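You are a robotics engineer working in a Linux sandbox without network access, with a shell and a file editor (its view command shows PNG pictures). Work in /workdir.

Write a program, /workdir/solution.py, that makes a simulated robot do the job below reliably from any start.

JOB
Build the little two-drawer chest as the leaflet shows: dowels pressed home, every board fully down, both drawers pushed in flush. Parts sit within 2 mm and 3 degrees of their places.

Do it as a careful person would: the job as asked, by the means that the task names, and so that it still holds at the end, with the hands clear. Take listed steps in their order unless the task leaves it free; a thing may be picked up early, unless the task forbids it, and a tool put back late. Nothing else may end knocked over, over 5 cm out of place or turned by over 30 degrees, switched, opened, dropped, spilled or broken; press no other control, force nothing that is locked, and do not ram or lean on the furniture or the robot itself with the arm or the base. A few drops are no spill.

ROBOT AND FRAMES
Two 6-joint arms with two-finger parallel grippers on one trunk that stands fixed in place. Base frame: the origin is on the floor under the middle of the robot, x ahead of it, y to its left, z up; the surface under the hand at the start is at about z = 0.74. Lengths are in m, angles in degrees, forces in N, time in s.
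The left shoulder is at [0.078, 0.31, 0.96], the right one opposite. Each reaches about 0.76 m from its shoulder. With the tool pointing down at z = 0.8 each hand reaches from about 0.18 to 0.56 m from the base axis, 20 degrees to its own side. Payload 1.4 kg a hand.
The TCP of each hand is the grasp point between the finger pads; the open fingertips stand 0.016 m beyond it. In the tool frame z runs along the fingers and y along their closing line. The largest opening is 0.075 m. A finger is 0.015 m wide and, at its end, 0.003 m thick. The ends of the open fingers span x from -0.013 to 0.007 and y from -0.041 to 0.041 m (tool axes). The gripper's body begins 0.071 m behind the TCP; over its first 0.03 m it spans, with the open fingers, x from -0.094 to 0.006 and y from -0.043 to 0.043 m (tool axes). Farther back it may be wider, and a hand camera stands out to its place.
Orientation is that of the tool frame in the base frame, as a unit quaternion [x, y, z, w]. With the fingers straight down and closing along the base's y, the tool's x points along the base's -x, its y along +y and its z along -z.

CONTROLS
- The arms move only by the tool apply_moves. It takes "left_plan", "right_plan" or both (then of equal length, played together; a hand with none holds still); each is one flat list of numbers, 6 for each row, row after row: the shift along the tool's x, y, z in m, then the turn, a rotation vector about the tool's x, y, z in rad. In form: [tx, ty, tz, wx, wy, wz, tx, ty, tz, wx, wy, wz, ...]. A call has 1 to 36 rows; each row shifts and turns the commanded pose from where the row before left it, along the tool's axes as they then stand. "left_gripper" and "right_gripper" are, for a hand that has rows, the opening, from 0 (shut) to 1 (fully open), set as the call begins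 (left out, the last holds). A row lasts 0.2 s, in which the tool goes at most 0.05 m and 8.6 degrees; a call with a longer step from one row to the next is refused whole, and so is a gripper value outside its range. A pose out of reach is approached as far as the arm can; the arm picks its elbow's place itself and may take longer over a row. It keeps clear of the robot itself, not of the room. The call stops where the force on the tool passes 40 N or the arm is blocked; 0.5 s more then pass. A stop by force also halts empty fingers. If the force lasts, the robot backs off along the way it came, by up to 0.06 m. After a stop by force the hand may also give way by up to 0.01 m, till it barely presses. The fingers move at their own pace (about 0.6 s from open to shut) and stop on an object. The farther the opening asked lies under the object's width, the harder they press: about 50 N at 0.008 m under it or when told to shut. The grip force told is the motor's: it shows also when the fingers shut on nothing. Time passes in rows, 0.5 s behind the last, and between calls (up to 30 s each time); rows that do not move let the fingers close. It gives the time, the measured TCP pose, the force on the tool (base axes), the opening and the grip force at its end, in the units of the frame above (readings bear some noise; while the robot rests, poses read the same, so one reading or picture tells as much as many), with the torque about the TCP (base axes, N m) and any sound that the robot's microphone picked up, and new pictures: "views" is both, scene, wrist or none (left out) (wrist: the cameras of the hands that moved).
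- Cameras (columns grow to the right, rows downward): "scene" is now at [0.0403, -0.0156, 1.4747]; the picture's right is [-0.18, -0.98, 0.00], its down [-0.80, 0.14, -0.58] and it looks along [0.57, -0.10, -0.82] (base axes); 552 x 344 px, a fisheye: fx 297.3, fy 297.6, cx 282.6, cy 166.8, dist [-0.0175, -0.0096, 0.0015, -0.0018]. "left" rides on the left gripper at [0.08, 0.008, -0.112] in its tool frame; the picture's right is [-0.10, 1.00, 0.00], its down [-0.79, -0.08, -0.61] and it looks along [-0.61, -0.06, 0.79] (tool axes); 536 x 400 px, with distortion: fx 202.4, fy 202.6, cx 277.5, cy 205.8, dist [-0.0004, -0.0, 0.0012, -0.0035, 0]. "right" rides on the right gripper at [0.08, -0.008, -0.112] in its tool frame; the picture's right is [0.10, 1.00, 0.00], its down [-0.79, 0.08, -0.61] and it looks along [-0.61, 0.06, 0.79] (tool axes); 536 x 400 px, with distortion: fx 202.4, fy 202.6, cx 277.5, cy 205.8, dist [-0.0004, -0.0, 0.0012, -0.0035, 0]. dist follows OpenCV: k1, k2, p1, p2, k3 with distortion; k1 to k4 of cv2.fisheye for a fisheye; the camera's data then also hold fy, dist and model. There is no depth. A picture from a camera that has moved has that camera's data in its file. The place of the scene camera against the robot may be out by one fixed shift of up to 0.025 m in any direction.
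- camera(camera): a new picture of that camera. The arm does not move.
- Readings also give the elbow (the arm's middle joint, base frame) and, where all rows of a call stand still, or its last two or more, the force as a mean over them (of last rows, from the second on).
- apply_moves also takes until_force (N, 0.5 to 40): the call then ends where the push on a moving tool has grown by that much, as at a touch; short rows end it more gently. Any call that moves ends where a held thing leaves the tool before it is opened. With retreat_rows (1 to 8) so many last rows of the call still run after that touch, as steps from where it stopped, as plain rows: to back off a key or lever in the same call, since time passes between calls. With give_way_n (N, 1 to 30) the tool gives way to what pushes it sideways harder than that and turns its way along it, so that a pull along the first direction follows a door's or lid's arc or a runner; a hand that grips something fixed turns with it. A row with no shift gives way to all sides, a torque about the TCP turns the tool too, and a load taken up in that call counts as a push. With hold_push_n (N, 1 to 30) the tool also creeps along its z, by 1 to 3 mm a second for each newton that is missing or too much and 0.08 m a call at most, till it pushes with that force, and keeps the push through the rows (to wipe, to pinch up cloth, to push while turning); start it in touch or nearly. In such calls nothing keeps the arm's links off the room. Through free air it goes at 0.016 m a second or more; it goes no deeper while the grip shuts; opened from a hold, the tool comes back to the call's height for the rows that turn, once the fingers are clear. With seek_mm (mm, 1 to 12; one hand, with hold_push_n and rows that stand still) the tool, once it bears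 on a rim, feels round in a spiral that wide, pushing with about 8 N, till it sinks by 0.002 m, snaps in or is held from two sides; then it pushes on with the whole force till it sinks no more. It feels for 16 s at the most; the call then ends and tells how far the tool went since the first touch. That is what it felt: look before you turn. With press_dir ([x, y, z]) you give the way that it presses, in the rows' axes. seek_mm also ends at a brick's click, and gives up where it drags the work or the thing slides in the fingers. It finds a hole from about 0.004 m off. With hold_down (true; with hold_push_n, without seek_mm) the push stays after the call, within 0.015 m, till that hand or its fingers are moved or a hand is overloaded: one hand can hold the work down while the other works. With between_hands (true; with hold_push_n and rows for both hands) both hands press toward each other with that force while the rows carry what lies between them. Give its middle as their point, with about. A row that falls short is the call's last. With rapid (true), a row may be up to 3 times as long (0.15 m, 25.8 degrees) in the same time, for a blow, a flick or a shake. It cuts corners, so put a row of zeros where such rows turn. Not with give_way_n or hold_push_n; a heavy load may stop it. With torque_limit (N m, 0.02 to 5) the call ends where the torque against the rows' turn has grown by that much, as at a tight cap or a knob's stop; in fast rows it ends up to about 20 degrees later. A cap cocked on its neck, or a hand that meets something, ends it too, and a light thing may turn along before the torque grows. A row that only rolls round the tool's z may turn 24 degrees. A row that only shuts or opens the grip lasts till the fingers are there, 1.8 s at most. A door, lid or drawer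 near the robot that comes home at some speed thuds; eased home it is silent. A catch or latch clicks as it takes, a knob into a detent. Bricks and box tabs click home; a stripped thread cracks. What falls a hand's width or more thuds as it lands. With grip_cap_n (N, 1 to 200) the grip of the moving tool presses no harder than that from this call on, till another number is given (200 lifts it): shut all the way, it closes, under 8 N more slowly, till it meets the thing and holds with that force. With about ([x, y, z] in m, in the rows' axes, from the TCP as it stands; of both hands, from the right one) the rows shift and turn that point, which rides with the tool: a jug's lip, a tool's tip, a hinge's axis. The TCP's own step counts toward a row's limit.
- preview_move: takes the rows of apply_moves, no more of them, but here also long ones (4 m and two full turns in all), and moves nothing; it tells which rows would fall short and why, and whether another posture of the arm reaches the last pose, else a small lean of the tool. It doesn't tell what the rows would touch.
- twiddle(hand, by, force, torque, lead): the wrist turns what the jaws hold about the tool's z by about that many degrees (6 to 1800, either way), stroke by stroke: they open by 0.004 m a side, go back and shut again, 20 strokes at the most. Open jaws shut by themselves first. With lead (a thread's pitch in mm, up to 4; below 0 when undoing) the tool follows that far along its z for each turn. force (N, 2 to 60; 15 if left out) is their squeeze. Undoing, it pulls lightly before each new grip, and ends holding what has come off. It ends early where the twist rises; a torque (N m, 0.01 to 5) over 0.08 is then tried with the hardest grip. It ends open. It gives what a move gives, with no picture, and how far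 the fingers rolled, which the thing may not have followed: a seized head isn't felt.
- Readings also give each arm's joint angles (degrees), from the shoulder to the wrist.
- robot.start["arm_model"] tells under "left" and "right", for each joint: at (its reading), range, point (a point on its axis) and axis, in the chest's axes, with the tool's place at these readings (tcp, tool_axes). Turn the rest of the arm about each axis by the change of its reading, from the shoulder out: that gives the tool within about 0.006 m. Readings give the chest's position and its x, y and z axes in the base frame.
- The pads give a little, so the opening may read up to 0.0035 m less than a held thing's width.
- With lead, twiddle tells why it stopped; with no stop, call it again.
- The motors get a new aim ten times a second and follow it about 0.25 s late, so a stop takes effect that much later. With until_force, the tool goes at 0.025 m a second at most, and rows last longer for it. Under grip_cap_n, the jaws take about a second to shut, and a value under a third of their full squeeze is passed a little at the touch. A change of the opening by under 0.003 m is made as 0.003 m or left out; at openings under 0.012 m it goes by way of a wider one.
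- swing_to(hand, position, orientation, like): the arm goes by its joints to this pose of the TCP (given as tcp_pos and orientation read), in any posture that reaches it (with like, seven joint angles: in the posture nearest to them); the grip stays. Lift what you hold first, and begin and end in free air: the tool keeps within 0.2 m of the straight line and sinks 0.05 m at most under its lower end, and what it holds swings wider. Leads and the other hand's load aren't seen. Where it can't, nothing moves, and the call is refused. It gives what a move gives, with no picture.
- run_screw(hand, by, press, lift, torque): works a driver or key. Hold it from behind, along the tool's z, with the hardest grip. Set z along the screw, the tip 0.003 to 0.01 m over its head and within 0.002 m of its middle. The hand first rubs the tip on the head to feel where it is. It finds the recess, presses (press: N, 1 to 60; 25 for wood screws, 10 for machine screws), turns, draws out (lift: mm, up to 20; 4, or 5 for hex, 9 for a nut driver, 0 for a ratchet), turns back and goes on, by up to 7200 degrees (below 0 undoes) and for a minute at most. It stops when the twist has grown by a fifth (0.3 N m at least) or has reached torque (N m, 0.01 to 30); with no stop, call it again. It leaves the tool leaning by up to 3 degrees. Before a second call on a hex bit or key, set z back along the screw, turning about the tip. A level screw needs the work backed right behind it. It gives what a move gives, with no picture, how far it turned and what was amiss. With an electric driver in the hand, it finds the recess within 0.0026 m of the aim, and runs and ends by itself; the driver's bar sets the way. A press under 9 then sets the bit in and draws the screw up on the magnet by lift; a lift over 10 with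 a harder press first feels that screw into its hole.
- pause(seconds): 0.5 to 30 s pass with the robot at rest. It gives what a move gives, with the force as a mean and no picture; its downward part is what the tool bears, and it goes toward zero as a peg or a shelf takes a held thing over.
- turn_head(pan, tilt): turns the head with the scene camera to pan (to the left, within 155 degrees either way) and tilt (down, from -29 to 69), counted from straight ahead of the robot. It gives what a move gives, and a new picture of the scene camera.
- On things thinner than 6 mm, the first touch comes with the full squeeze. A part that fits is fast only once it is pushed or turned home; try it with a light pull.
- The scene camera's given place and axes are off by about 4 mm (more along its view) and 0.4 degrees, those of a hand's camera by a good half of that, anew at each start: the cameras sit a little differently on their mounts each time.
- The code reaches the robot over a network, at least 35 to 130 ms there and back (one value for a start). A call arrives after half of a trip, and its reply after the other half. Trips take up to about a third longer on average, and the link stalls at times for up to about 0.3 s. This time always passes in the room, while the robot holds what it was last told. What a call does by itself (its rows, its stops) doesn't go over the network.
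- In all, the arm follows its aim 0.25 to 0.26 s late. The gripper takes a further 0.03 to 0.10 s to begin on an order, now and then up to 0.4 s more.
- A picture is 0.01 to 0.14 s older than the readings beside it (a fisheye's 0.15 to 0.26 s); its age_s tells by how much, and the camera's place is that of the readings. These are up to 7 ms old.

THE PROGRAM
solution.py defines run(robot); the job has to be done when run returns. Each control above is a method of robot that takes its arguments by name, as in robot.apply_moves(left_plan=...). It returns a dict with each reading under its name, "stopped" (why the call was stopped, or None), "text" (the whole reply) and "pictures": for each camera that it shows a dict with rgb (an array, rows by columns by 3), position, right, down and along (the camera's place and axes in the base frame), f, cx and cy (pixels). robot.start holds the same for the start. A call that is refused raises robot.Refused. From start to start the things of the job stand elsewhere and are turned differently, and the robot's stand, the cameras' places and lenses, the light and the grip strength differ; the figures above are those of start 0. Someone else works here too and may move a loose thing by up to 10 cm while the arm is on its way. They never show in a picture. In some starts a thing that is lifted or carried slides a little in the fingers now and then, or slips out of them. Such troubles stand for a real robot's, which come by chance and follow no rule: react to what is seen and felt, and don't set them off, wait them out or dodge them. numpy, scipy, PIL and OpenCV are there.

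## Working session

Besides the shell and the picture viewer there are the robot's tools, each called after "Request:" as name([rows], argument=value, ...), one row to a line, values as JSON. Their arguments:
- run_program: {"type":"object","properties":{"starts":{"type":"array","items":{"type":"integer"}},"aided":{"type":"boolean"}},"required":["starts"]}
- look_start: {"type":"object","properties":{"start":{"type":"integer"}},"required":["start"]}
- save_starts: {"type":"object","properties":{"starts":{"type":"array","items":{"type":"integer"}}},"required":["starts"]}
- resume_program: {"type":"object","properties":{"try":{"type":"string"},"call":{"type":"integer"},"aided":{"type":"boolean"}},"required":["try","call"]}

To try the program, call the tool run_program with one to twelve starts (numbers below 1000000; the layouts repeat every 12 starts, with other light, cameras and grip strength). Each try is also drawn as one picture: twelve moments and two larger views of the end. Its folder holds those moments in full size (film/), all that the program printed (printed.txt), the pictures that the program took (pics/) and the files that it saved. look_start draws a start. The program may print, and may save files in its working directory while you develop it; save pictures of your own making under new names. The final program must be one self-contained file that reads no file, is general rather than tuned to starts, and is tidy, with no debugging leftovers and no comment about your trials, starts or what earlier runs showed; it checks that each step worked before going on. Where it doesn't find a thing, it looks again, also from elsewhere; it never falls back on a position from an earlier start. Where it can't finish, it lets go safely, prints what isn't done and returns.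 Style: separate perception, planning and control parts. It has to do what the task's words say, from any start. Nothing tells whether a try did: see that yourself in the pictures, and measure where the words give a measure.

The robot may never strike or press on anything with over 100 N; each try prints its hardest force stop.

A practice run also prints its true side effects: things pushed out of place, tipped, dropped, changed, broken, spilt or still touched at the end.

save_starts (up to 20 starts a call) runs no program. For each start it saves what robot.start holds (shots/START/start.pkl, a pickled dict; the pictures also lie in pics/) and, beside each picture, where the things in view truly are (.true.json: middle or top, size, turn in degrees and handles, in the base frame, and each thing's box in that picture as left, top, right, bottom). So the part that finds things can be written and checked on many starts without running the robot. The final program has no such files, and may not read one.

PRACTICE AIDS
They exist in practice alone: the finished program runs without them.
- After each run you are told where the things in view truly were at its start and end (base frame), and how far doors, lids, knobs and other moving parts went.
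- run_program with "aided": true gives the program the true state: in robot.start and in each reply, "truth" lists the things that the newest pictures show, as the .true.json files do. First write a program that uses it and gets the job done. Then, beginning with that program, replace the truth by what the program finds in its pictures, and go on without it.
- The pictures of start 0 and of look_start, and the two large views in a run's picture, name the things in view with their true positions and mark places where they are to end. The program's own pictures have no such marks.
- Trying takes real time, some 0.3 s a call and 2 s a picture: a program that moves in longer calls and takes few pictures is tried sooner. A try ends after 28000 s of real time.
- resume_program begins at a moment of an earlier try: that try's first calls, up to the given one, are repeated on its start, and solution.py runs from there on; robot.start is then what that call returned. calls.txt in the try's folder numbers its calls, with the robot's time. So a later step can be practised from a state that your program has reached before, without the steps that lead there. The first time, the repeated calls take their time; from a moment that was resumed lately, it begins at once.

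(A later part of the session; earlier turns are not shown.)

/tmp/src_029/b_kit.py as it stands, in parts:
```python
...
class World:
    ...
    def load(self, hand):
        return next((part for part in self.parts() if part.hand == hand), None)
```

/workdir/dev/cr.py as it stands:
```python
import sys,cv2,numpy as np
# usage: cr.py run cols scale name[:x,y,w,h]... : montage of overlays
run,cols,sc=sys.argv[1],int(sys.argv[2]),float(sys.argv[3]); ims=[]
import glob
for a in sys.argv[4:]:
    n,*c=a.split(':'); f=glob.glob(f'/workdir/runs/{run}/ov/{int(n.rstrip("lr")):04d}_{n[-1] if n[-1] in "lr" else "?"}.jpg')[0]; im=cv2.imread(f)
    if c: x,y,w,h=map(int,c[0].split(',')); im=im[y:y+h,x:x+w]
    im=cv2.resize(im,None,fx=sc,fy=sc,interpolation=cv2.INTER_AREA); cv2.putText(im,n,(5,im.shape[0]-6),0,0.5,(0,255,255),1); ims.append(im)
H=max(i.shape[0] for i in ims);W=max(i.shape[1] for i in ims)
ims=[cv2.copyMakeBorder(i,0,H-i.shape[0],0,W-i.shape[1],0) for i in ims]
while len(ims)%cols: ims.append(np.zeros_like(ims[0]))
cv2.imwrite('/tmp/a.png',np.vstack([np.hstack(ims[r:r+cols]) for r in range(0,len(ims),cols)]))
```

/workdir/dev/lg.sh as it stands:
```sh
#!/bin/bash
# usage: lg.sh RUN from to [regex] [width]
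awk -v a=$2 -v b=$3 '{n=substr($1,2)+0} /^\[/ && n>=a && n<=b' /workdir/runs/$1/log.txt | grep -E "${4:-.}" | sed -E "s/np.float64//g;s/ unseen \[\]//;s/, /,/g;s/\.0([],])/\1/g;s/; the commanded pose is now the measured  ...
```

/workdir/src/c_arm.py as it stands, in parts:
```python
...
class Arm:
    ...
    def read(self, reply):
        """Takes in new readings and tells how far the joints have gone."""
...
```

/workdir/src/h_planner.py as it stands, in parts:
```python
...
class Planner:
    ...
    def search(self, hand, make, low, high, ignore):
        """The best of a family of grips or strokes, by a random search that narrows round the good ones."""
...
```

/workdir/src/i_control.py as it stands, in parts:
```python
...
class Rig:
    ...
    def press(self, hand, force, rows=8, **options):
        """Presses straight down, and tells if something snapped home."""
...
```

```bash
cd /workdir; python3 dev/cr.py 030_start96 3 1.0 405r:250,150,450,400 409r:250,150,450,400 417r:250,150,450,400; cat > /tmp/t.py <<'EOF'
import pickle,numpy as np
L=pickle.load(open('/workdir/runs/030_start96/log.pkl','rb'))
for i in range(404,418):
    n,k,r=L[i]
    tr=[(t['name'][-6:],np.round(t['centre'],3).tolist(),t['tilt']) for t in r.get('truth',[]) if 'plinth' in t['name'] or ('dowel' in t['name'] and abs(t['centre'][1]-0.015)<0.03)]
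    print(i,n,r.get('right_tcp_pos'),r.get('right_wrist_force'),r.get('heard'),tr)
EOF
python3 /tmp/t.py; for r in runs/0[23][0-9]_start*; do grep -h -A1 "went since" $r/log.txt 2>/dev/null | grep -c "press.*False"; done | paste -sd+ | bc;  for r in runs/0[23][0-9]_start*; do grep -h -A1 "went since" $r/log.txt 2>/dev/null | grep -c "press.*True"; done | paste -sd+ | bc
```

```text
404 apply_moves [0.5255, 0.0243, 0.8128] [1.4, -0.5, 1.1] None [('plinth', [0.502, 0.014, 0.757], 0), (' dowel', [0.532, 0.015, 0.784], 179), (' dowel', [0.46, 0.014, 0.77], 1)]
405 apply_moves [0.5254, 0.0243, 0.8127] [0.8, 0.6, 1.2] None [('plinth', [0.502, 0.014, 0.757], 0), (' dowel', [0.532, 0.015, 0.784], 179), (' dowel', [0.46, 0.014, 0.77], 0)]
406 apply_moves [0.533, 0.0297, 0.7973] [3.0, 2.9, 7.0] None [('plinth', [0.502, 0.015, 0.757], 0), (' dowel', [0.536, 0.018, 0.772], 158), (' dowel', [0.46, 0.014, 0.77], 0)]
407 swing_to [0.5331, 0.0301, 0.7983] [0.1, -1.5, 3.8] None [('plinth', [0.502, 0.015, 0.757], 0), (' dowel', [0.536, 0.018, 0.772], 158), (' dowel', [0.46, 0.014, 0.77], 0)]
408 apply_moves [0.5331, 0.0302, 0.7986] [-2.9, -2.1, -0.1] None [('plinth', [0.502, 0.015, 0.757], 0), (' dowel', [0.536, 0.018, 0.772], 158), (' dowel', [0.46, 0.014, 0.77], 0)]
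409 apply_moves [0.5331, 0.0302, 0.7987] [-4.1, -2.8, -0.8] None [('plinth', [0.502, 0.015, 0.757], 0), (' dowel', [0.536, 0.018, 0.772], 158), (' dowel', [0.46, 0.014, 0.77], 0)]
410 apply_moves [0.5317, 0.0268, 0.8174] [-0.6, 0.0, -6.0] None [('plinth', [0.5, 0.012, 0.773], 6), (' dowel', [0.533, 0.014, 0.789], 158), (' dowel', [0.457, 0.014, 0.785], 6)]
411 swing_to [0.5316, 0.0268, 0.8176] [-1.5, -0.7, -5.9] None [('plinth', [0.5, 0.012, 0.774], 7), (' dowel', [0.533, 0.014, 0.789], 158), (' dowel', [0.457, 0.014, 0.785], 6)]
412 apply_moves [0.5317, 0.0269, 0.8178] [-0.8, 0.7, -5.1] None [('plinth', [0.5, 0.012, 0.774], 7), (' dowel', [0.533, 0.014, 0.789], 158), (' dowel', [0.457, 0.015, 0.785], 6)]
413 apply_moves [0.5318, 0.027, 0.8181] [-1.1, -1.3, -4.6] None [('plinth', [0.5, 0.012, 0.774], 7), (' dowel', [0.534, 0.014, 0.79], 158), (' dowel', [0.458, 0.015, 0.786], 7)]
414 apply_moves [0.5301, 0.0257, 0.8148] [-3.6, -2.0, -3.3] None [('plinth', [0.498, 0.011, 0.773], 7), (' dowel', [0.532, 0.013, 0.788], 158), (' dowel', [0.456, 0.014, 0.784], 7)]
415 apply_moves [0.528, 0.0243, 0.8442] [0.6, 1.2, -6.7] None [('plinth', [0.495, 0.009, 0.801], 8), (' dowel', [0.529, 0.011, 0.816], 157), (' dowel', [0.453, 0.012, 0.813], 8)]
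416 apply_moves [0.5236, 0.0228, 0.8285] [6.3, 4.1, -4.0] None [('plinth', [0.492, 0.005, 0.786], 9), (' dowel', [0.526, 0.008, 0.8], 156), (' dowel', [0.45, 0.009, 0.798], 9)]
417 apply_moves [0.5237, 0.0229, 0.8285] [6.1, 4.0, -3.6] None [('plinth', [0.492, 0.005, 0.786], 9), (' dowel', [0.526, 0.008, 0.801], 156), (' dowel', [0.45, 0.009, 0.798], 9)]bash: bc: command not found
bash: bc: command not found
```

View /tmp/a.png

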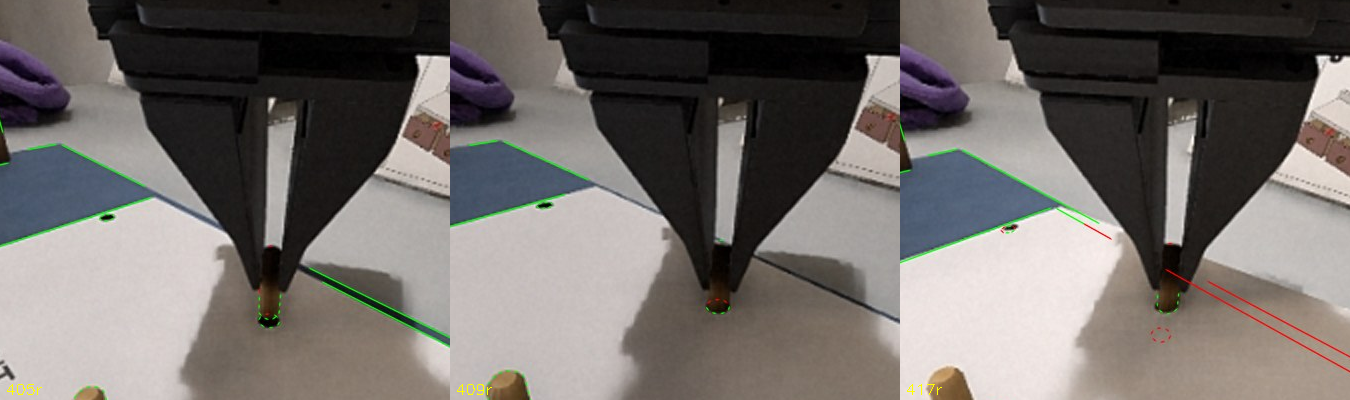

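```bash
cd /workdir; cat > dev/presses.py <<'EOF'
import pickle,numpy as np,glob,re,sys
rows=[]
for d in sorted(glob.glob('/workdir/runs/0*_start*')):
    if int(d.split('/')[-1][:3])<int(sys.argv[1]): continue
    try: lines=open(d+'/log.txt').read().splitlines(); L=pickle.load(open(d+'/log.pkl','rb'))
    except Exception: continue
    ins=None;held=None
    for i,l in enumerate(lines):
        if '== insert' in l: ins=l
        if "('held'" in l: held=l[l.index("('held'"):]
        if 'went since' in l and ins:
            n=int(l[1:].split()[0]); m=re.search(r"first touch': \[(.*?)\]",l); w=np.array(eval(m.group(1)))*1e3
            g=eval(ins[ins.index("('"):ins.index(')')+1]); h=eval(held)
            pl=[x for x in lines[i+1:i+3] if ' press ' in x]
            snap='True' in pl[0] if pl else None
            try:
                tcp=np.array(L[n][2][g[0]+'_tcp_pos']); ds=[t for t in L[n][2].get('truth',[]) if 'dowel' in t['name']]
                t=min(ds,key=lambda t:np.linalg.norm(t['centre']-tcp)); tilt=min(t['tilt'],180-t['tilt'])
            except Exception: tilt=-1
            rows.append((d.split('/')[-1],n,g[0][0],g[3],h[2],round(np.degrees(np.arcsin(h[3][0]))),w.round(1).tolist(),round(float(np.hypot(*w[:2])),1),snap,tilt))
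print(len(rows),sum(r[8]==True for r in rows))
for r in rows:
    if not r[8] or r[7]>4 or r[9]>3: print(*r)
ov=np.array([r[3] for r in rows]); lat=np.array([r[7] for r in rows]); ok=np.array([bool(r[8]) for r in rows])
for a,b in ((11,12.6),(12.6,13.6),(13.6,14.6),(14.6,15.6),(15.6,17),(17,20)):
    m=(ov>a)&(ov<=b); print(a,b,m.sum(),ok[m].sum(),lat[m].mean().round(1) if m.any() else '',lat[m].max() if m.any() else '')
EOF
python3 dev/presses.py 24
```

```text
240 179
025_start61 210 r 15.0 [-1.1, -0.5, 15.9] 13 [-2.2, -3.2, -10.7] 3.9 True 4
025_start63 98 l 12.0 [-0.1, -0.1, 19.5] 10 [-0.1, -0.1, -6.8] 0.1 True 4
025_start63 187 r 14.5 [0.1, -0.2, 15.1] 18 [-1.9, -1.8, -10.3] 2.6 True 6
025_start63 358 l 14.0 [-1.0, -0.1, 17.0] 10 [-3.3, 0.1, -0.5] 3.3 False 6
025_start63 490 l 14.0 [4.8, 0.0, 70.9] -12 [0.0, 2.3, -0.7] 2.3 False 1
025_start63 511 l 14.0 [26.9, -0.9, 64.7] -36 [0.4, 0.8, -1.0] 0.9 False 1
025_start63 540 l 14.0 [3.9, 0.3, 70.8] -12 [1.8, -0.3, -20.3] 1.8 False 1
025_start63 627 l 14.0 [11.9, -62.0, 32.7] -36 [-2.0, 4.8, 1.8] 5.2 False -1
025_start63 643 l 14.0 [11.4, -62.0, 32.3] -35 [-2.1, -1.5, -5.0] 2.6 False -1
025_start63 661 l 14.0 [11.2, -61.9, 32.4] -35 [-3.4, 5.8, -1.3] 6.7 False -1
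025_start63 677 l 14.0 [11.5, -62.0, 31.9] -37 [-3.7, 0.1, -1.5] 3.7 False -1
025_start63 691 l 14.0 [13.5, -62.2, 31.3] -41 [1.6, 0.4, -5.8] 1.6 False -1
025_start63 707 l 14.0 [15.2, -62.2, 28.9] -45 [-0.3, 6.2, -1.4] 6.2 False -1
025_start63 733 l 14.0 [15.2, -62.0, 28.4] -45 [-1.1, -1.5, -4.8] 1.9 False -1
025_start65 296 l 13.5 [-0.8, 0.1, 17.4] 11 [-0.2, -1.0, -4.3] 1.0 False 3
025_start65 369 l 13.5 [1.1, -0.2, 19.3] 13 [-4.0, 1.9, -0.9] 4.4 False 5
025_start65 509 l 14.5 [2.3, -0.1, 16.7] 19 [-4.1, 1.2, -0.7] 4.3 False 6
025_start65 543 l 14.0 [4.7, 0.6, 71.2] -12 [4.2, 0.1, -19.2] 4.2 False 0
025_start65 578 l 14.0 [5.7, 0.3, 71.0] -12 [0.9, -2.0, -0.4] 2.2 False 2
025_start65 608 l 14.0 [5.2, 0.7, 70.2] -12 [-0.5, -0.5, -0.8] 0.7 False 2
025_start66 293 l 14.5 [1.4, -0.1, 16.3] 6 [3.7, -1.8, -0.1] 4.1 False 7
025_start66 308 l 14.5 [1.4, -0.1, 16.3] 6 [-0.8, -3.2, -0.2] 3.3 False 7
025_start66 324 l 14.5 [1.4, -0.1, 16.3] 6 [-2.4, -2.7, -0.5] 3.6 False 6
025_start66 337 l 14.5 [1.4, -0.1, 16.3] 6 [1.0, -1.7, -0.3] 2.0 False 8
025_start66 354 l 14.5 [1.4, -0.1, 16.3] 6 [0.4, 5.3, -10.1] 5.3 True 12
025_start66 423 r 12.5 [-2.1, 0.5, 18.5] 14 [-13.9, -8.9, -16.2] 16.5 False 3
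025_start66 504 r 16.0 [0.3, 0.1, 16.7] 10 [-3.2, 1.6, -0.4] 3.6 False 4
025_start66 624 r 14.0 [0.3, 0.0, 17.4] 10 [-2.9, 0.9, -0.6] 3.0 False 3
025_start66 636 r 13.5 [-0.0, 0.0, 17.4] 10 [-0.7, -3.9, -0.4] 4.0 False 4
025_start66 648 r 13.5 [-0.1, 0.1, 17.4] 10 [-0.6, -3.6, -0.4] 3.6 False 3
025_start66 663 r 13.5 [-0.1, 0.1, 17.4] 11 [-2.7, 1.0, -0.1] 2.9 False 2
025_start66 680 r 13.5 [-0.4, 0.1, 17.6] 10 [-11.4, -6.0, -11.1] 12.9 False 3
025_start66 840 r 13.5 [-0.6, -0.0, 17.9] 13 [-4.0, -11.4, -5.6] 12.1 False 3
025_start68 102 l 14.5 [-0.7, -0.1, 15.6] 16 [0.4, -0.1, -8.2] 0.4 True 6
025_start68 165 r 15.0 [-0.8, -0.1, 14.8] 19 [-3.4, -1.0, -5.7] 3.5 False 8
025_start68 452 l 13.0 [1.8, -0.1, 19.4] 3 [2.8, -1.2, -9.7] 3.0 True 8
025_start68 505 r 15.0 [1.3, -0.1, 14.8] 24 [0.3, 0.2, -8.5] 0.4 True 5
025_start68 532 r 15.0 [14.3, 0.4, 69.1] -20 [-0.4, -1.0, -19.4] 1.1 False 0
025_start68 585 r 15.0 [5.4, 0.6, 69.5] -12 [1.1, -3.5, -3.7] 3.7 False 3
025_start68 602 r 15.0 [5.0, -0.4, 69.6] -12 [0.4, -3.5, -4.5] 3.5 False 2
025_start68 616 r 15.0 [4.9, -0.5, 69.8] -12 [2.1, 0.8, -19.5] 2.2 False 2
027_start73 111 r 14.5 [-0.9, -0.4, 17.0] 22 [7.8, 1.3, -3.0] 7.9 False 2
027_start73 122 r 14.0 [-0.6, -0.2, 18.4] 21 [-0.9, -0.5, -4.7] 1.0 False 3
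027_start73 409 l 15.5 [0.3, 0.0, 15.3] 18 [1.6, -0.4, -8.4] 1.6 True 5
027_start76 558 l 14.0 [2.8, 0.2, 17.3] 20 [2.8, 0.8, -2.5] 2.9 False 3
027_start78 303 r 14.0 [0.5, -0.0, 16.9] 12 [0.3, 0.1, -8.2] 0.3 True 4
027_start82 381 r 17.0 [0.6, 0.0, 14.3] -36 [0.7, 0.3, -6.1] 0.8 True 4
027_start83 110 l 15.0 [0.7, 0.0, 14.8] 17 [-5.1, 1.8, -1.6] 5.4 False 5
027_start83 321 r 15.0 [0.2, -0.1, 15.0] 15 [1.9, -2.9, -1.5] 3.5 False 8
027_start83 335 r 16.0 [0.2, -0.1, 15.0] 15 [2.3, -2.7, -0.7] 3.5 False 7
027_start83 348 r 16.0 [0.2, -0.1, 15.0] 15 [1.2, -0.2, -7.6] 1.2 True 5
027_start83 431 r 11.5 [0.3, 0.0, 19.7] 17 [3.6, 2.0, -10.9] 4.1 True 11
029_start84 180 r 14.5 [-1.0, -0.4, 16.5] 12 [0.0, 0.0, -8.3] 0.0 True 5
029_start84 450 r 12.5 [0.5, -0.2, 18.3] 23 [3.2, 2.5, -6.3] 4.1 False 11
029_start85 123 r 12.5 [-1.9, -0.2, 18.8] 17 [-3.0, 1.6, -0.7] 3.4 False 4
029_start85 143 r 12.0 [-2.3, -0.2, 19.2] 17 [0.3, 0.1, -8.2] 0.3 True 4
029_start85 364 l 12.0 [2.0, 0.4, 18.3] 18 [-2.0, -1.4, -4.9] 2.4 False 4
029_start86 169 l 16.0 [0.1, 0.2, 14.8] 17 [-2.8, -3.7, -0.1] 4.6 False 10
029_start86 181 l 16.0 [0.1, 0.1, 15.0] 17 [2.0, -3.2, 0.0] 3.8 False 6
029_start86 262 l 12.5 [-1.3, 0.2, 18.2] 12 [-6.0, 0.4, -3.6] 6.0 False 5
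029_start86 536 l 12.0 [-0.0, 0.1, 18.8] 11 [3.4, -1.8, -8.0] 3.8 True 9
029_start87 274 l 14.5 [-0.5, 0.1, 14.7] 20 [0.7, -0.2, -7.5] 0.7 True 5
029_start87 341 l 14.0 [0.2, 0.2, 17.2] 12 [0.4, 0.0, -8.2] 0.4 True 4
029_start91 205 l 17.0 [1.3, 0.3, 13.7] 21 [0.8, -0.9, -6.0] 1.2 True 4
029_start91 272 l 14.5 [1.1, -0.0, 16.8] 11 [-0.5, -0.9, -5.0] 1.0 False 3
029_start92 241 r 13.0 [0.4, -0.2, 18.2] 17 [1.0, 0.2, -8.3] 1.0 True 5
029_start92 342 r 14.5 [2.2, -0.1, 17.0] 22 [3.5, 1.6, -12.2] 3.8 True 7
029_start93 293 l 13.5 [-0.5, -0.2, 17.5] 10 [-3.4, -0.4, -0.1] 3.4 False 3
029_start93 309 l 13.5 [-0.5, -0.1, 17.6] 11 [1.0, -0.9, -7.7] 1.3 True 5
029_start93 481 l 15.0 [-1.8, -0.1, 16.2] 10 [-0.3, 0.0, -7.7] 0.3 True 5
029_start94 77 r 14.5 [1.5, -0.3, 15.2] 23 [0.5, 0.2, -7.3] 0.5 True 7
029_start94 121 l 13.5 [0.2, 0.2, 17.6] 10 [0.6, -0.8, -7.3] 1.0 True 4
029_start94 376 r 14.0 [1.1, -0.4, 16.3] 12 [-0.6, -2.7, -0.8] 2.8 False 7
029_start94 388 r 14.5 [2.6, -0.0, 16.6] 17 [4.6, -0.3, 0.0] 4.6 False 7
029_start94 490 r 13.5 [0.8, -0.2, 15.6] 23 [-5.3, -4.1, -5.8] 6.7 False 9
029_start95 133 l 11.5 [1.1, 0.2, 19.4] 10 [-4.5, 1.4, -1.4] 4.7 False 2
029_start95 470 r 15.0 [-0.7, -0.1, 15.9] 12 [1.3, -0.3, -7.7] 1.3 True 4
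030_start100 198 l 13.5 [0.7, 0.0, 19.2] 13 [0.4, -0.1, -8.1] 0.4 True 4
030_start100 267 l 14.5 [0.6, 0.2, 14.2] 22 [2.1, -2.0, -0.3] 2.9 False 15
030_start100 283 l 18.5 [0.5, 0.2, 14.4] 23 [-1.1, -3.2, -0.6] 3.4 False 18
030_start100 297 l 17.0 [0.2, 0.2, 13.2] 27 [0.1, -4.3, -0.6] 4.3 False 21
030_start100 312 l 18.0 [0.2, 0.2, 12.7] 29 [12.9, -0.2, -13.2] 12.9 False 64
030_start100 676 l 14.0 [0.8, -0.0, 19.1] 5 [-0.6, 0.2, -7.9] 0.6 True 8
030_start101 501 l 12.0 [-0.4, -0.1, 19.1] 14 [-3.8, 0.2, -10.8] 3.8 True 4
030_start103 133 l 15.5 [-0.6, 0.2, 14.4] 21 [-0.5, -0.2, -11.1] 0.5 True 5
030_start103 715 l 14.0 [2.1, 0.5, 16.3] 21 [-4.9, 3.6, -10.6] 6.1 True 11
030_start104 508 r 14.0 [1.5, -0.1, 18.0] 22 [-0.3, -1.0, -5.5] 1.0 False 4
030_start105 332 l 13.5 [0.3, 0.1, 17.5] 13 [0.0, 0.0, -7.6] 0.0 True 4
030_start106 408 r 14.0 [1.0, -0.2, 16.8] 17 [2.6, 1.0, -7.3] 2.8 True 4
030_start106 537 r 13.5 [-1.0, 0.3, 17.6] 13 [0.0, -4.1, -1.4] 4.1 False 5
030_start107 194 r 13.5 [-0.2, -0.1, 17.4] 11 [-0.3, -0.1, -7.7] 0.3 True 4
030_start96 238 r 16.0 [1.5, -0.1, 16.3] 21 [-0.3, -0.9, -5.4] 0.9 False 9
030_start96 406 r 12.5 [0.8, 0.0, 18.5] 23 [7.8, 6.0, -8.9] 9.8 False 22
030_start97 192 r 15.0 [0.0, -0.0, 16.0] 10 [-0.2, -0.1, -7.0] 0.2 True 4
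030_start98 362 l 15.5 [-1.2, -0.0, 15.4] 14 [-3.6, 1.8, -0.8] 4.0 False 7
030_start98 378 l 17.0 [-1.2, 0.1, 13.1] 22 [-3.4, -0.8, -9.8] 3.5 True 11
030_start99 331 r 13.5 [-1.0, -0.1, 18.1] 11 [2.9, 0.2, -10.6] 2.9 True 4
11 12.6 21 14 3.3 16.5
12.6 13.6 62 52 1.7 12.9
13.6 14.6 101 73 1.7 7.9
14.6 15.6 36 28 1.5 5.4
15.6 17 17 11 1.9 4.6
17 20 3 1 5.5 12.9
```

```bash
cd /workdir; cat > dev/presses2.py <<'EOF'
import pickle,numpy as np,glob,re,sys
rows=[]
for d in sorted(glob.glob('/workdir/runs/0*_start*')):
    if int(d.split('/')[-1][:3])<int(sys.argv[1]): continue
    try: lines=open(d+'/log.txt').read().splitlines(); L=pickle.load(open(d+'/log.pkl','rb'))
    except Exception: continue
    ins=None
    for i,l in enumerate(lines):
        if '== insert' in l: ins=l
        if ' settle ' in l: st=np.array(eval(l[l.rindex('['):]))
        if 'went since' in l and ins:
            n=int(l[1:].split()[0]); m=re.search(r"first touch': \[(.*?)\]",l); w=np.array(eval(m.group(1)))*1e3
            g=eval(ins[ins.index("('"):ins.index(')')+1])
            pl=[x for x in lines[i+1:i+3] if ' press ' in x]
            snap='True' in pl[0] if pl else None
            if n>=len(L): continue
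            tot=(np.array(L[n][2][g[0]+'_tcp_pos'])-L[n-1][2][g[0]+'_tcp_pos'])*1e3
            pre=tot-w
            rows.append((d.split('/')[-1][4:],n,g[0][0],st.round(1).tolist(),pre.round(1).tolist(),round(4+st[2]+pre[2],1),round(float(np.hypot(*(st+pre)[:2])),1),w.round(1).tolist(),snap,round(L[n][2]['t']-L[n-1][2]['t'],1)))
dep=np.array([r[5] for r in rows]); ok=np.array([bool(r[8]) for r in rows]); off=np.array([r[6] for r in rows])
print(len(rows))
for a in np.arange(-7,3,0.7):
    m=(dep>a)&(dep<=a+0.7); print('depth',round(a,1),m.sum(),ok[m].sum(),off[m].mean().round(1) if m.any() else '')
for a in np.arange(0,4,0.5):
    m=(off>=a)&(off<a+0.5); print('off',a,m.sum(),ok[m].sum(),(dep[m]<-2).sum())
for r in rows:
    if not r[8] or r[5]>-2: print(*r)
EOF
python3 dev/presses2.py 29
```

```text
146
depth -7.0 6 5 1.5
depth -6.3 13 11 1.5
depth -5.6 13 12 1.7
depth -4.9 21 19 1.6
depth -4.2 22 22 1.1
depth -3.5 20 17 1.7
depth -2.8 11 10 2.3
depth -2.1 18 16 2.4
depth -1.4 8 5 2.3
depth -0.7 3 2 1.8
depth 0.0 3 1 2.2
depth 0.7 2 0 3.6
depth 1.4 2 2 1.0
depth 2.1 0 0 
depth 2.8 1 0 1.1
off 0.0 10 9 10
off 0.5 32 32 30
off 1.0 23 20 19
off 1.5 26 22 18
off 2.0 21 18 12
off 2.5 14 10 6
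off 3.0 10 9 7
off 3.5 3 2 2
start84 450 r [-0.3, -0.0, 0.5] [0.8, -0.9, -8.8] -4.3 1.0 [3.2, 2.5, -6.3] False 4.5
start85 123 r [-0.0, 0.1, -0.9] [-0.5, 5.2, -8.3] -5.2 5.3 [-3.0, 1.6, -0.7] False 18.3
start85 364 l [0.4, -0.1, -0.5] [-1.2, -2.7, -4.9] -1.4 2.9 [-2.0, -1.4, -4.9] False 17.7
start86 169 l [0.6, -0.4, -0.0] [-0.3, -1.6, -4.8] -0.8 2.0 [-2.8, -3.7, -0.1] False 17.9
start86 181 l [0.3, -0.6, 0.7] [-1.2, -4.7, -3.7] 1.0 5.4 [2.0, -3.2, 0.0] False 17.5
start86 262 l [0.4, -0.3, -0.1] [1.1, 0.9, -5.1] -1.2 1.6 [-6.0, 0.4, -3.6] False 17.9
start87 209 r [0.4, 0.0, 0.6] [-2.9, -0.4, -6.0] -1.4 2.5 [1.4, 1.1, -10.3] True 3.6
start88 100 l [0.0, 0.4, -0.7] [1.6, -0.2, -3.4] -0.1 1.6 [-3.3, 0.8, -10.6] True 14.1
start88 256 l [-0.1, 0.6, -0.2] [-1.4, 0.2, -5.7] -1.9 1.7 [0.8, 0.0, -7.8] True 3.9
start89 302 l [-1.7, -0.2, -1.2] [-1.6, 0.2, -3.8] -1.0 3.3 [2.3, 0.5, -10.2] True 5.3
start89 590 l [-0.3, -0.2, 1.5] [-1.3, 1.7, -6.9] -1.4 2.2 [1.7, -1.2, -10.3] True 4.0
start91 272 l [-0.1, 0.4, -0.5] [-0.6, -3.3, -9.3] -5.8 3.0 [-0.5, -0.9, -5.0] False 18.1
start92 342 r [0.3, 0.6, -0.0] [-2.7, -0.9, -5.7] -1.7 2.4 [3.5, 1.6, -12.2] True 4.2
start92 503 l [-0.7, 0.4, 0.4] [-1.8, 0.0, -6.1] -1.7 2.5 [0.9, -0.3, -10.3] True 3.6
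start93 200 r [-0.4, -0.2, -1.2] [-0.1, 1.7, -3.5] -0.7 1.6 [-1.5, -0.5, -10.4] True 9.7
start93 293 l [0.1, -0.3, -0.9] [1.5, 0.4, -6.0] -2.9 1.6 [-3.4, -0.4, -0.1] False 17.8
start94 77 r [-0.6, 0.0, -0.8] [-1.8, 0.3, -4.5] -1.3 2.4 [0.5, 0.2, -7.3] True 4.0
start94 376 r [0.3, 0.5, -0.2] [-0.3, 2.2, -5.6] -1.8 2.7 [-0.6, -2.7, -0.8] False 17.9
start94 388 r [0.0, 0.0, 0.2] [0.6, -3.5, -7.1] -2.9 3.6 [4.6, -0.3, 0.0] False 17.7
start94 490 r [-0.5, -0.3, -0.8] [2.3, 1.6, -3.8] -0.6 2.2 [-5.3, -4.1, -5.8] False 13.8
start95 133 l [-0.1, 0.2, -0.8] [0.1, 0.1, -9.2] -6.0 0.3 [-4.5, 1.4, -1.4] False 18.3
start100 267 l [-0.6, -0.1, 0.5] [-1.0, -0.5, -3.3] 1.2 1.7 [2.1, -2.0, -0.3] False 17.6
start100 283 l [-0.1, -0.3, 0.2] [-2.5, -0.2, -3.9] 0.3 2.6 [-1.1, -3.2, -0.6] False 17.7
start100 297 l [0.4, -0.0, 0.1] [-2.9, -1.2, -3.5] 0.6 2.8 [0.1, -4.3, -0.6] False 17.5
start100 312 l [-0.4, 0.6, -0.1] [0.1, 0.5, -0.5] 3.4 1.1 [12.9, -0.2, -13.2] False 10.0
start100 572 l [1.0, 0.2, 0.3] [-0.0, -0.9, -4.0] 0.3 1.2 [-1.5, 0.5, -12.3] True 17.4
start101 257 l [1.1, -0.1, -0.2] [-1.4, 0.6, -5.4] -1.6 0.6 [0.2, -0.1, -8.1] True 3.6
start101 501 l [0.5, 0.3, -0.6] [0.8, -1.0, -4.2] -0.8 1.5 [-3.8, 0.2, -10.8] True 13.4
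start102 345 r [-0.2, 0.5, 0.8] [-2.8, -1.7, -6.4] -1.6 3.2 [2.2, 1.5, -10.5] True 4.5
start103 133 l [1.7, 0.1, 0.7] [-1.3, 1.2, -3.0] 1.7 1.4 [-0.5, -0.2, -11.1] True 9.1
start103 715 l [0.1, -0.0, -0.2] [1.7, 0.8, -4.6] -0.8 2.0 [-4.9, 3.6, -10.6] True 15.7
start104 190 r [-0.3, -0.2, -0.3] [-2.0, 0.0, -5.4] -1.7 2.3 [1.2, 0.5, -10.3] True 3.6
start104 508 r [-0.7, 0.1, -0.7] [-1.5, 0.1, -10.1] -6.8 2.2 [-0.3, -1.0, -5.5] False 18.3
start105 122 r [0.6, 0.5, -0.2] [-2.0, -0.2, -5.5] -1.7 1.4 [2.4, 0.9, -11.2] True 4.2
start105 254 l [-0.5, -0.1, -1.3] [2.6, 1.0, -4.6] -1.9 2.3 [-3.2, 1.8, -10.5] True 14.1
start105 491 l [-0.2, -0.0, 1.1] [-2.1, 1.1, -6.9] -1.8 2.5 [1.5, -0.9, -10.4] True 4.0
start106 181 l [0.6, 0.3, 0.3] [0.8, -1.0, -4.5] -0.2 1.6 [-3.3, 1.1, -10.5] True 13.9
start106 537 r [-0.1, -0.4, -1.0] [1.7, -0.1, -5.8] -2.8 1.7 [0.0, -4.1, -1.4] False 17.9
start96 168 r [0.2, 0.3, -1.2] [-1.6, -1.0, -4.4] -1.6 1.6 [1.8, 0.6, -10.4] True 3.8
start96 238 r [-0.5, -0.8, 0.4] [-3.1, -1.6, -8.6] -4.2 4.3 [-0.3, -0.9, -5.4] False 17.7
start96 406 r [-1.0, 0.0, 0.2] [-0.2, -0.6, -6.5] -2.3 1.3 [7.8, 6.0, -8.9] False 4.4
start97 261 r [-0.3, 0.2, 0.6] [-2.5, -1.0, -6.0] -1.4 2.9 [1.1, 1.9, -10.4] True 6.6
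start98 362 l [0.7, 0.1, 0.5] [0.9, 3.8, -5.8] -1.3 4.2 [-3.6, 1.8, -0.8] False 17.9
start98 378 l [-0.1, 0.2, 0.1] [-0.2, 0.3, -2.3] 1.8 0.6 [-3.4, -0.8, -9.8] True 10.4
start99 331 r [-0.4, 0.3, 0.0] [-0.5, -4.0, -5.5] -1.5 3.8 [2.9, 0.2, -10.6] True 12.7
```

```bash
cd /workdir; dev/lg.sh 030_start97 380 783 '==|TROUBLE|DESYNC|fingers|!|dowels' 210 | head -120
```

```text
387 fingers l 0.0 6.7 tip [89.7,-170,116]
388 fingers r 20.0 20.5 tip [102.3,-174.4,109.2]
392 == insert ('left',[-0.5,0.2,16.9],[0.19,0.01,0.98],14.0) (-42,127.5)
393   ! {'stopped': 'row 6 (left hand): the held thing left the tool','heard': 'thud'}
393 TROUBLE row 6 (left hand): the held thing left the tool
393 == recover 
400 == still_there [-55.3,-207,4.2] True
400 == take drawer ([-134.1,-279.3,0.3],[-0.1,-0.1,0]) ([-84,-280,36],0,0) right -0.2 [116.2,-3.3,60.7] [ 0.    0.21 -0.98]
409 fingers r 0.0 4.5 tip [-18.5,-278.3,44.8]
411 == set_down drawer ([-189.7,-293.3,0],[0,0,-19.8])
418 fingers r 16.5 16.5 tip [-79,-333.3,49.1]
420 == pick [-55.3,-207,4.2] [-55,-208,4] right -0.6 False known 3 empty 3
426 fingers r 0.0 6.5 tip [-48.3,-214.5,2.1]
428 == hand_over ('right',[9.8,-0.1,11.1],[0.96,-0,-0.28],11.0)
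450 fingers l 0.0 6.5 tip [21.9,-208,120.7]
451 fingers r 20.0 20.5 tip [30.8,-214.4,116.1]
455 == insert ('left',[1,-0.1,17.7],[0.23,-0,0.97],13.0) (-42,127.5)
464   ! {'stopped': 'row 8 (left hand): SANK','went': [-0.0002,-0.0001,-0.0072],'heard': 'snap'}
464 == drive ('left',[0.5,0,18.2],[0.18,0,0.98],12.5) (-42,127.5)
467 fingers l 20.0 20.5 tip [44.1,128.2,23.7]
469 == join dowel ([-42.1,127.5,21],[-0.1,-0,0]) ([43,128,21],199,179) ([85.2,0.4,0.4],[-0.1,-0,0]) ([85,0,8],0,0)
469 == pick [-47.4,-338.3,3.8] [44,-127,21] right -1.3 True known 2 empty 2
481   ! {'stopped': 'row 1 (right hand): the force on the tool passed its limit at 40 N (the readings are from after the stop)'}
481 TROUBLE row 1 (right hand): the force on the tool passed its limit at 40 N (the readings are from after the stop)
481 == recover 
489 dowels [([301.4,-82.2,-4.8],[302,-81,-5]),([128.9,-177.4,3.9],[131,-179,10])]
489 == pick [128.9,-177.4,3.9] [131,-179,10] right -0.6 False known 2 empty 2
508 fingers r 0.0 6.5 tip [137.1,-179.3,1.5]
510 == hand_over ('right',[6.7,-0,11.4],[0.96,-0,-0.27],14.0)
524   ! {'left hand out of reach,approached as far as the arm can': 'row 2 (row 2: the arm would meet the other arm; short by 0.003 m and 1.0 degrees)'}
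524 TROUBLE left hand out of reach,approached as far as the arm can
524 == recover 
525 TROUBLE swing_to was refused: it found no way there; nothing moved
529 == hand_over ('right',[9,-0.7,10.3],[0.93,-0.05,-0.37],11.5)
548 fingers l 0.0 0.0 tip [46.5,-122,101.6]
548 TROUBLE the left fingers have missed their hold
548 == recover 
551 == hand_over ('right',[9,-0.7,10.3],[0.93,-0.05,-0.37],11.5)
572 fingers l 0.0 0.0 tip [31.4,-193.6,106.2]
572 TROUBLE the left fingers have missed their hold
572 == recover 
575 == hand_over ('right',[7.8,-0.8,10.8],[0.91,-0.07,-0.42],13.0)
596   ! {'left hand out of reach,approached as far as the arm can': 'row 5 (row 5: the arm would meet the other arm; short by 0.003 m and 0.0 degrees)'}
596 TROUBLE left hand out of reach,approached as far as the arm can
596 == recover 
597 TROUBLE swing_to was refused: it found no way there; nothing moved
601 == hand_over ('right',[7.8,-0.8,10.8],[0.91,-0.07,-0.42],13.0)
620   ! {'left hand out of reach,approached as far as the arm can': 'row 3 (row 3: the arm would meet the other arm; short by 0.003 m and 0.0 degrees)'}
620 TROUBLE left hand out of reach,approached as far as the arm can
620 == recover 
621 TROUBLE swing_to was refused: it found no way there; nothing moved
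625 == hand_over ('right',[7.8,-0.8,10.8],[0.91,-0.07,-0.42],13.0)
644   ! {'left hand out of reach,approached as far as the arm can': 'row 2 (row 2: the arm would meet the other arm; short by 0.003 m and 1.0 degrees)'}
644 TROUBLE left hand out of reach,approached as far as the arm can
644 == recover 
645 TROUBLE swing_to was refused: it found no way there; nothing moved
649 == hand_over ('right',[7.8,-0.8,10.8],[0.91,-0.07,-0.42],13.0)
677 fingers l 0.0 0.0 tip [-2.8,-204.1,104.8]
677 TROUBLE the left fingers have missed their hold
677 == recover 
680 == hand_over ('right',[10,-0.5,8.8],[0.94,-0.05,-0.35],10.5)
697 fingers l 0.0 0.0 tip [31,-165.1,111.2]
697 TROUBLE the left fingers have missed their hold
697 == recover 
700 == hand_over ('right',[10,-0.5,8.8],[0.94,-0.05,-0.35],10.5)
718 fingers l 0.0 0.0 tip [79.1,-141.1,99.5]
718 TROUBLE the left fingers have missed their hold
718 == recover 
721 == hand_over ('right',[10,-0.5,8.8],[0.94,-0.05,-0.35],10.5)
741 fingers l 0.0 0.0 tip [65.8,-174.3,115.4]
741 TROUBLE the left fingers have missed their hold
741 == recover 
744 == hand_over ('right',[10,-0.5,8.8],[0.94,-0.05,-0.35],10.5)
763 fingers l 0.0 0.0 tip [56.6,-128.4,101.3]
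763 TROUBLE the left fingers have missed their hold
763 == recover 
766 == hand_over ('right',[10,-0.5,8.8],[0.94,-0.05,-0.35],10.5)
783 fingers l 0.0 0.0 tip [89.9,-168.9,106.1]
783 TROUBLE the left fingers have missed their hold
```

```bash
cd /workdir; dev/lg.sh 030_start97 469 552 . 200 | grep -v TROUBLE; python3 dev/cr.py 030_start97 4 0.8 473r:300,150,420,380 480r:300,150,420,380 510r:300,150,420,380 529r:300,150,420,380 547r:300,150,420,380 547l:300,150,420,380 782r:300,150,420,380 782l:300,150,420,380 2>&1 | tail -1; ls runs/030_start97/ov | awk -F_ '$1>468 && $1<552' | tr '\n' ' '
```

```text
469 look l [(321,332)]
469 == join dowel ([-42.1,127.5,21],[-0.1,-0,0]) ([43,128,21],199,179) ([85.2,0.4,0.4],[-0.1,-0,0]) ([85,0,8],0,0)
469 == pick [-47.4,-338.3,3.8] [44,-127,21] right -1.3 True known 2 empty 2
472 look r [(182,207)]
476 settle r [1.7,0.9,0.6]
477 look r [(164,187)]
478 settle r [-0.6,-0.1,-0.3]
479 look r [(166,190)]
481   ! {'stopped': 'row 1 (right hand): the force on the tool passed its limit at 40 N (the readings are from after the stop)'}
481 == recover 
489 look r [(219,272)] unseen [('work board',(78,38))]
489 dowels [([301.4,-82.2,-4.8],[302,-81,-5]),([128.9,-177.4,3.9],[131,-179,10])]
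489 == pick [128.9,-177.4,3.9] [131,-179,10] right -0.6 False known 2 empty 2
491 look r [(176,218)]
495 settle r [-0.9,-0.7,-0.5]
496 look r [(147,195)]
500 settle r [-0.6,-0.9,-1.8]
501 look r [(149,194)]
505 settle r [0.2,0.2,1]
506 look r [(178,221)]
508 fingers r 0.0 6.5 tip [137.1,-179.3,1.5]
510 look r [(188,230)] unseen [('dowel',(13,2))] ('held',(13,2),[6.7,-0,11.4],[0.96,-0,-0.27])
510 == hand_over ('right',[6.7,-0,11.4],[0.96,-0,-0.27],14.0)
512 look r [(236,262)] ('held',(13,8),[8.1,-0.7,12.1],[0.95,-0.04,-0.32])
514 wary l [-19.1,-179.5,152]
515 look l [(159,183)] ('held',(5,2),[8.1,-0.7,12.1],[0.95,-0.04,-0.32])
517 look lr [(139,177),(230,247)] ('held',(24,12),[9,-0.7,10.3],[0.93,-0.05,-0.37])
519 settle l [-0.3,-0.2,-0.6]
520 look lr [(141,181),(193,217)] unseen [('dowel',(20,6))] ('held',(20,6),[9,-0.7,10.3],[0.93,-0.05,-0.37])
521 settle l [0.8,-0.7,-0.5]
522 look lr [(142,182),(164,181)] unseen [('dowel',(14,4))] ('held',(14,4),[9,-0.7,10.3],[0.93,-0.05,-0.37])
522 settle l [0.8,-0.7,-0.6]
524   ! {'left hand out of reach,approached as far as the arm can': 'row 2 (row 2: the arm would meet the other arm; short by 0.003 m and 1.0 degrees)'}
524 == recover 
529 == hand_over ('right',[9,-0.7,10.3],[0.93,-0.05,-0.37],11.5)
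533 look r [(216,250)] unseen [('dowel',(13,1))] ('held',(13,1),[9,-0.7,10.3],[0.93,-0.05,-0.37])
535 look lr [(161,179),(208,234)] unseen [('dowel',(20,4))] ('held',(20,4),[9,-0.7,10.3],[0.93,-0.05,-0.37])
539 settle l [-0.5,-0.2,-2]
540 look lr [(180,206),(197,221)] unseen [('dowel',(21,4))] ('held',(21,4),[9,-0.7,10.3],[0.93,-0.05,-0.37])
542 settle l [0.4,-0.5,-0.8]
543 look lr [(190,216),(184,202)] unseen [('dowel',(14,2))] ('held',(14,2),[9,-0.7,10.3],[0.93,-0.05,-0.37])
543 settle l [0.4,-0.2,-0.5]
546 settle l [-1,0.2,-3.1]
547 look lr [(197,221),(160,178)] ('held',(8,5),[9,-0.7,10.3],[0.93,-0.05,-0.37])
548 fingers l 0.0 0.0 tip [46.5,-122,101.6]
548 == recover 
551 == hand_over ('right',[9,-0.7,10.3],[0.93,-0.05,-0.37],11.5)
IndexError: list index out of range
0469_l.jpg 0472_r.jpg 0477_r.jpg 0479_r.jpg 0489_r.jpg 0491_r.jpg 0496_r.jpg 0501_r.jpg 0506_r.jpg 0510_r.jpg 0512_r.jpg 0515_l.jpg 0517_l.jpg 0517_r.jpg 0520_l.jpg 0520_r.jpg 0522_l.jpg 0522_r.jpg 0533_r.jpg 0535_l.jpg 0535_r.jpg 0540_l.jpg 0540_r.jpg 0543_l.jpg 0543_r.jpg 0547_l.jpg 0547_r.jpg 
```

```bash
cd /workdir; python3 dev/cr.py 030_start97 4 0.9 479r:330,220,400,320 489r:330,220,400,320 506r:330,220,400,320 510r:330,220,400,320 512r:330,220,400,320 517l:330,220,400,320 543l:330,220,400,320 547l:330,220,400,320; python3 - <<'EOF'
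import pickle,numpy as np
L=pickle.load(open('/workdir/runs/030_start97/log.pkl','rb'))
for i in (472,479,480,481,489,506,508,510,512,517,547):
    n,k,r=L[i]
    print(i,n,r.get('right_tcp_pos'),r.get('right_wrist_force'),r.get('right_width'),[(np.round(t['centre'],3).tolist(),t['yaw'],t['tilt']) for t in r.get('truth',[]) if 'dowel' in t['name'] and t['centre'][1]<-0.04])
EOF
```

```text
472 apply_moves [0.3471, -0.2319, 0.8072] [0.1, -0.4, 1.1] 0.0205 [([0.527, -0.078, 0.759], 163.0, 121)]
479 apply_moves [0.3448, -0.2324, 0.7792] [-0.6, -0.1, -0.2] 0.0205 [([0.527, -0.078, 0.759], 163.0, 121)]
480 apply_moves [0.3442, -0.2318, 0.7685] [-3.0, -0.2, 13.4] 0.0205 [([0.527, -0.078, 0.759], 163.0, 121)]
481 apply_moves [0.3438, -0.2356, 0.7688] [1.9, 0.5, 4.5] 0.0 [([0.527, -0.078, 0.759], 163.0, 121)]
489 apply_moves [0.456, -0.059, 0.8151] [-0.7, 0.1, 0.2] 0.0 [([0.527, -0.078, 0.759], 163.0, 121)]
506 apply_moves [0.5328, -0.0724, 0.7815] [-3.3, -3.2, 0.6] 0.018 [([0.527, -0.078, 0.759], 163.0, 121)]
508 apply_moves [0.5301, -0.0726, 0.7684] [1.5, 0.8, 8.5] 0.0065 [([0.529, -0.076, 0.761], -163.0, 126)]
510 apply_moves [0.5315, -0.0722, 0.8063] [5.1, 2.8, -1.6] 0.0065 [([0.53, -0.076, 0.796], -163.0, 126)]
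512 apply_moves [0.3946, -0.1532, 0.8942] [1.9, 1.2, 0.7] 0.0065 [([0.393, -0.155, 0.888], 152.0, 141)]
517 apply_moves [0.3945, -0.1534, 0.894] [0.4, 0.3, 0.1] 0.0067 [([0.393, -0.156, 0.888], 152.0, 141)]
547 apply_moves [0.4477, -0.0212, 0.8621] [0.1, -0.9, 0.3] 0.0065 []
```

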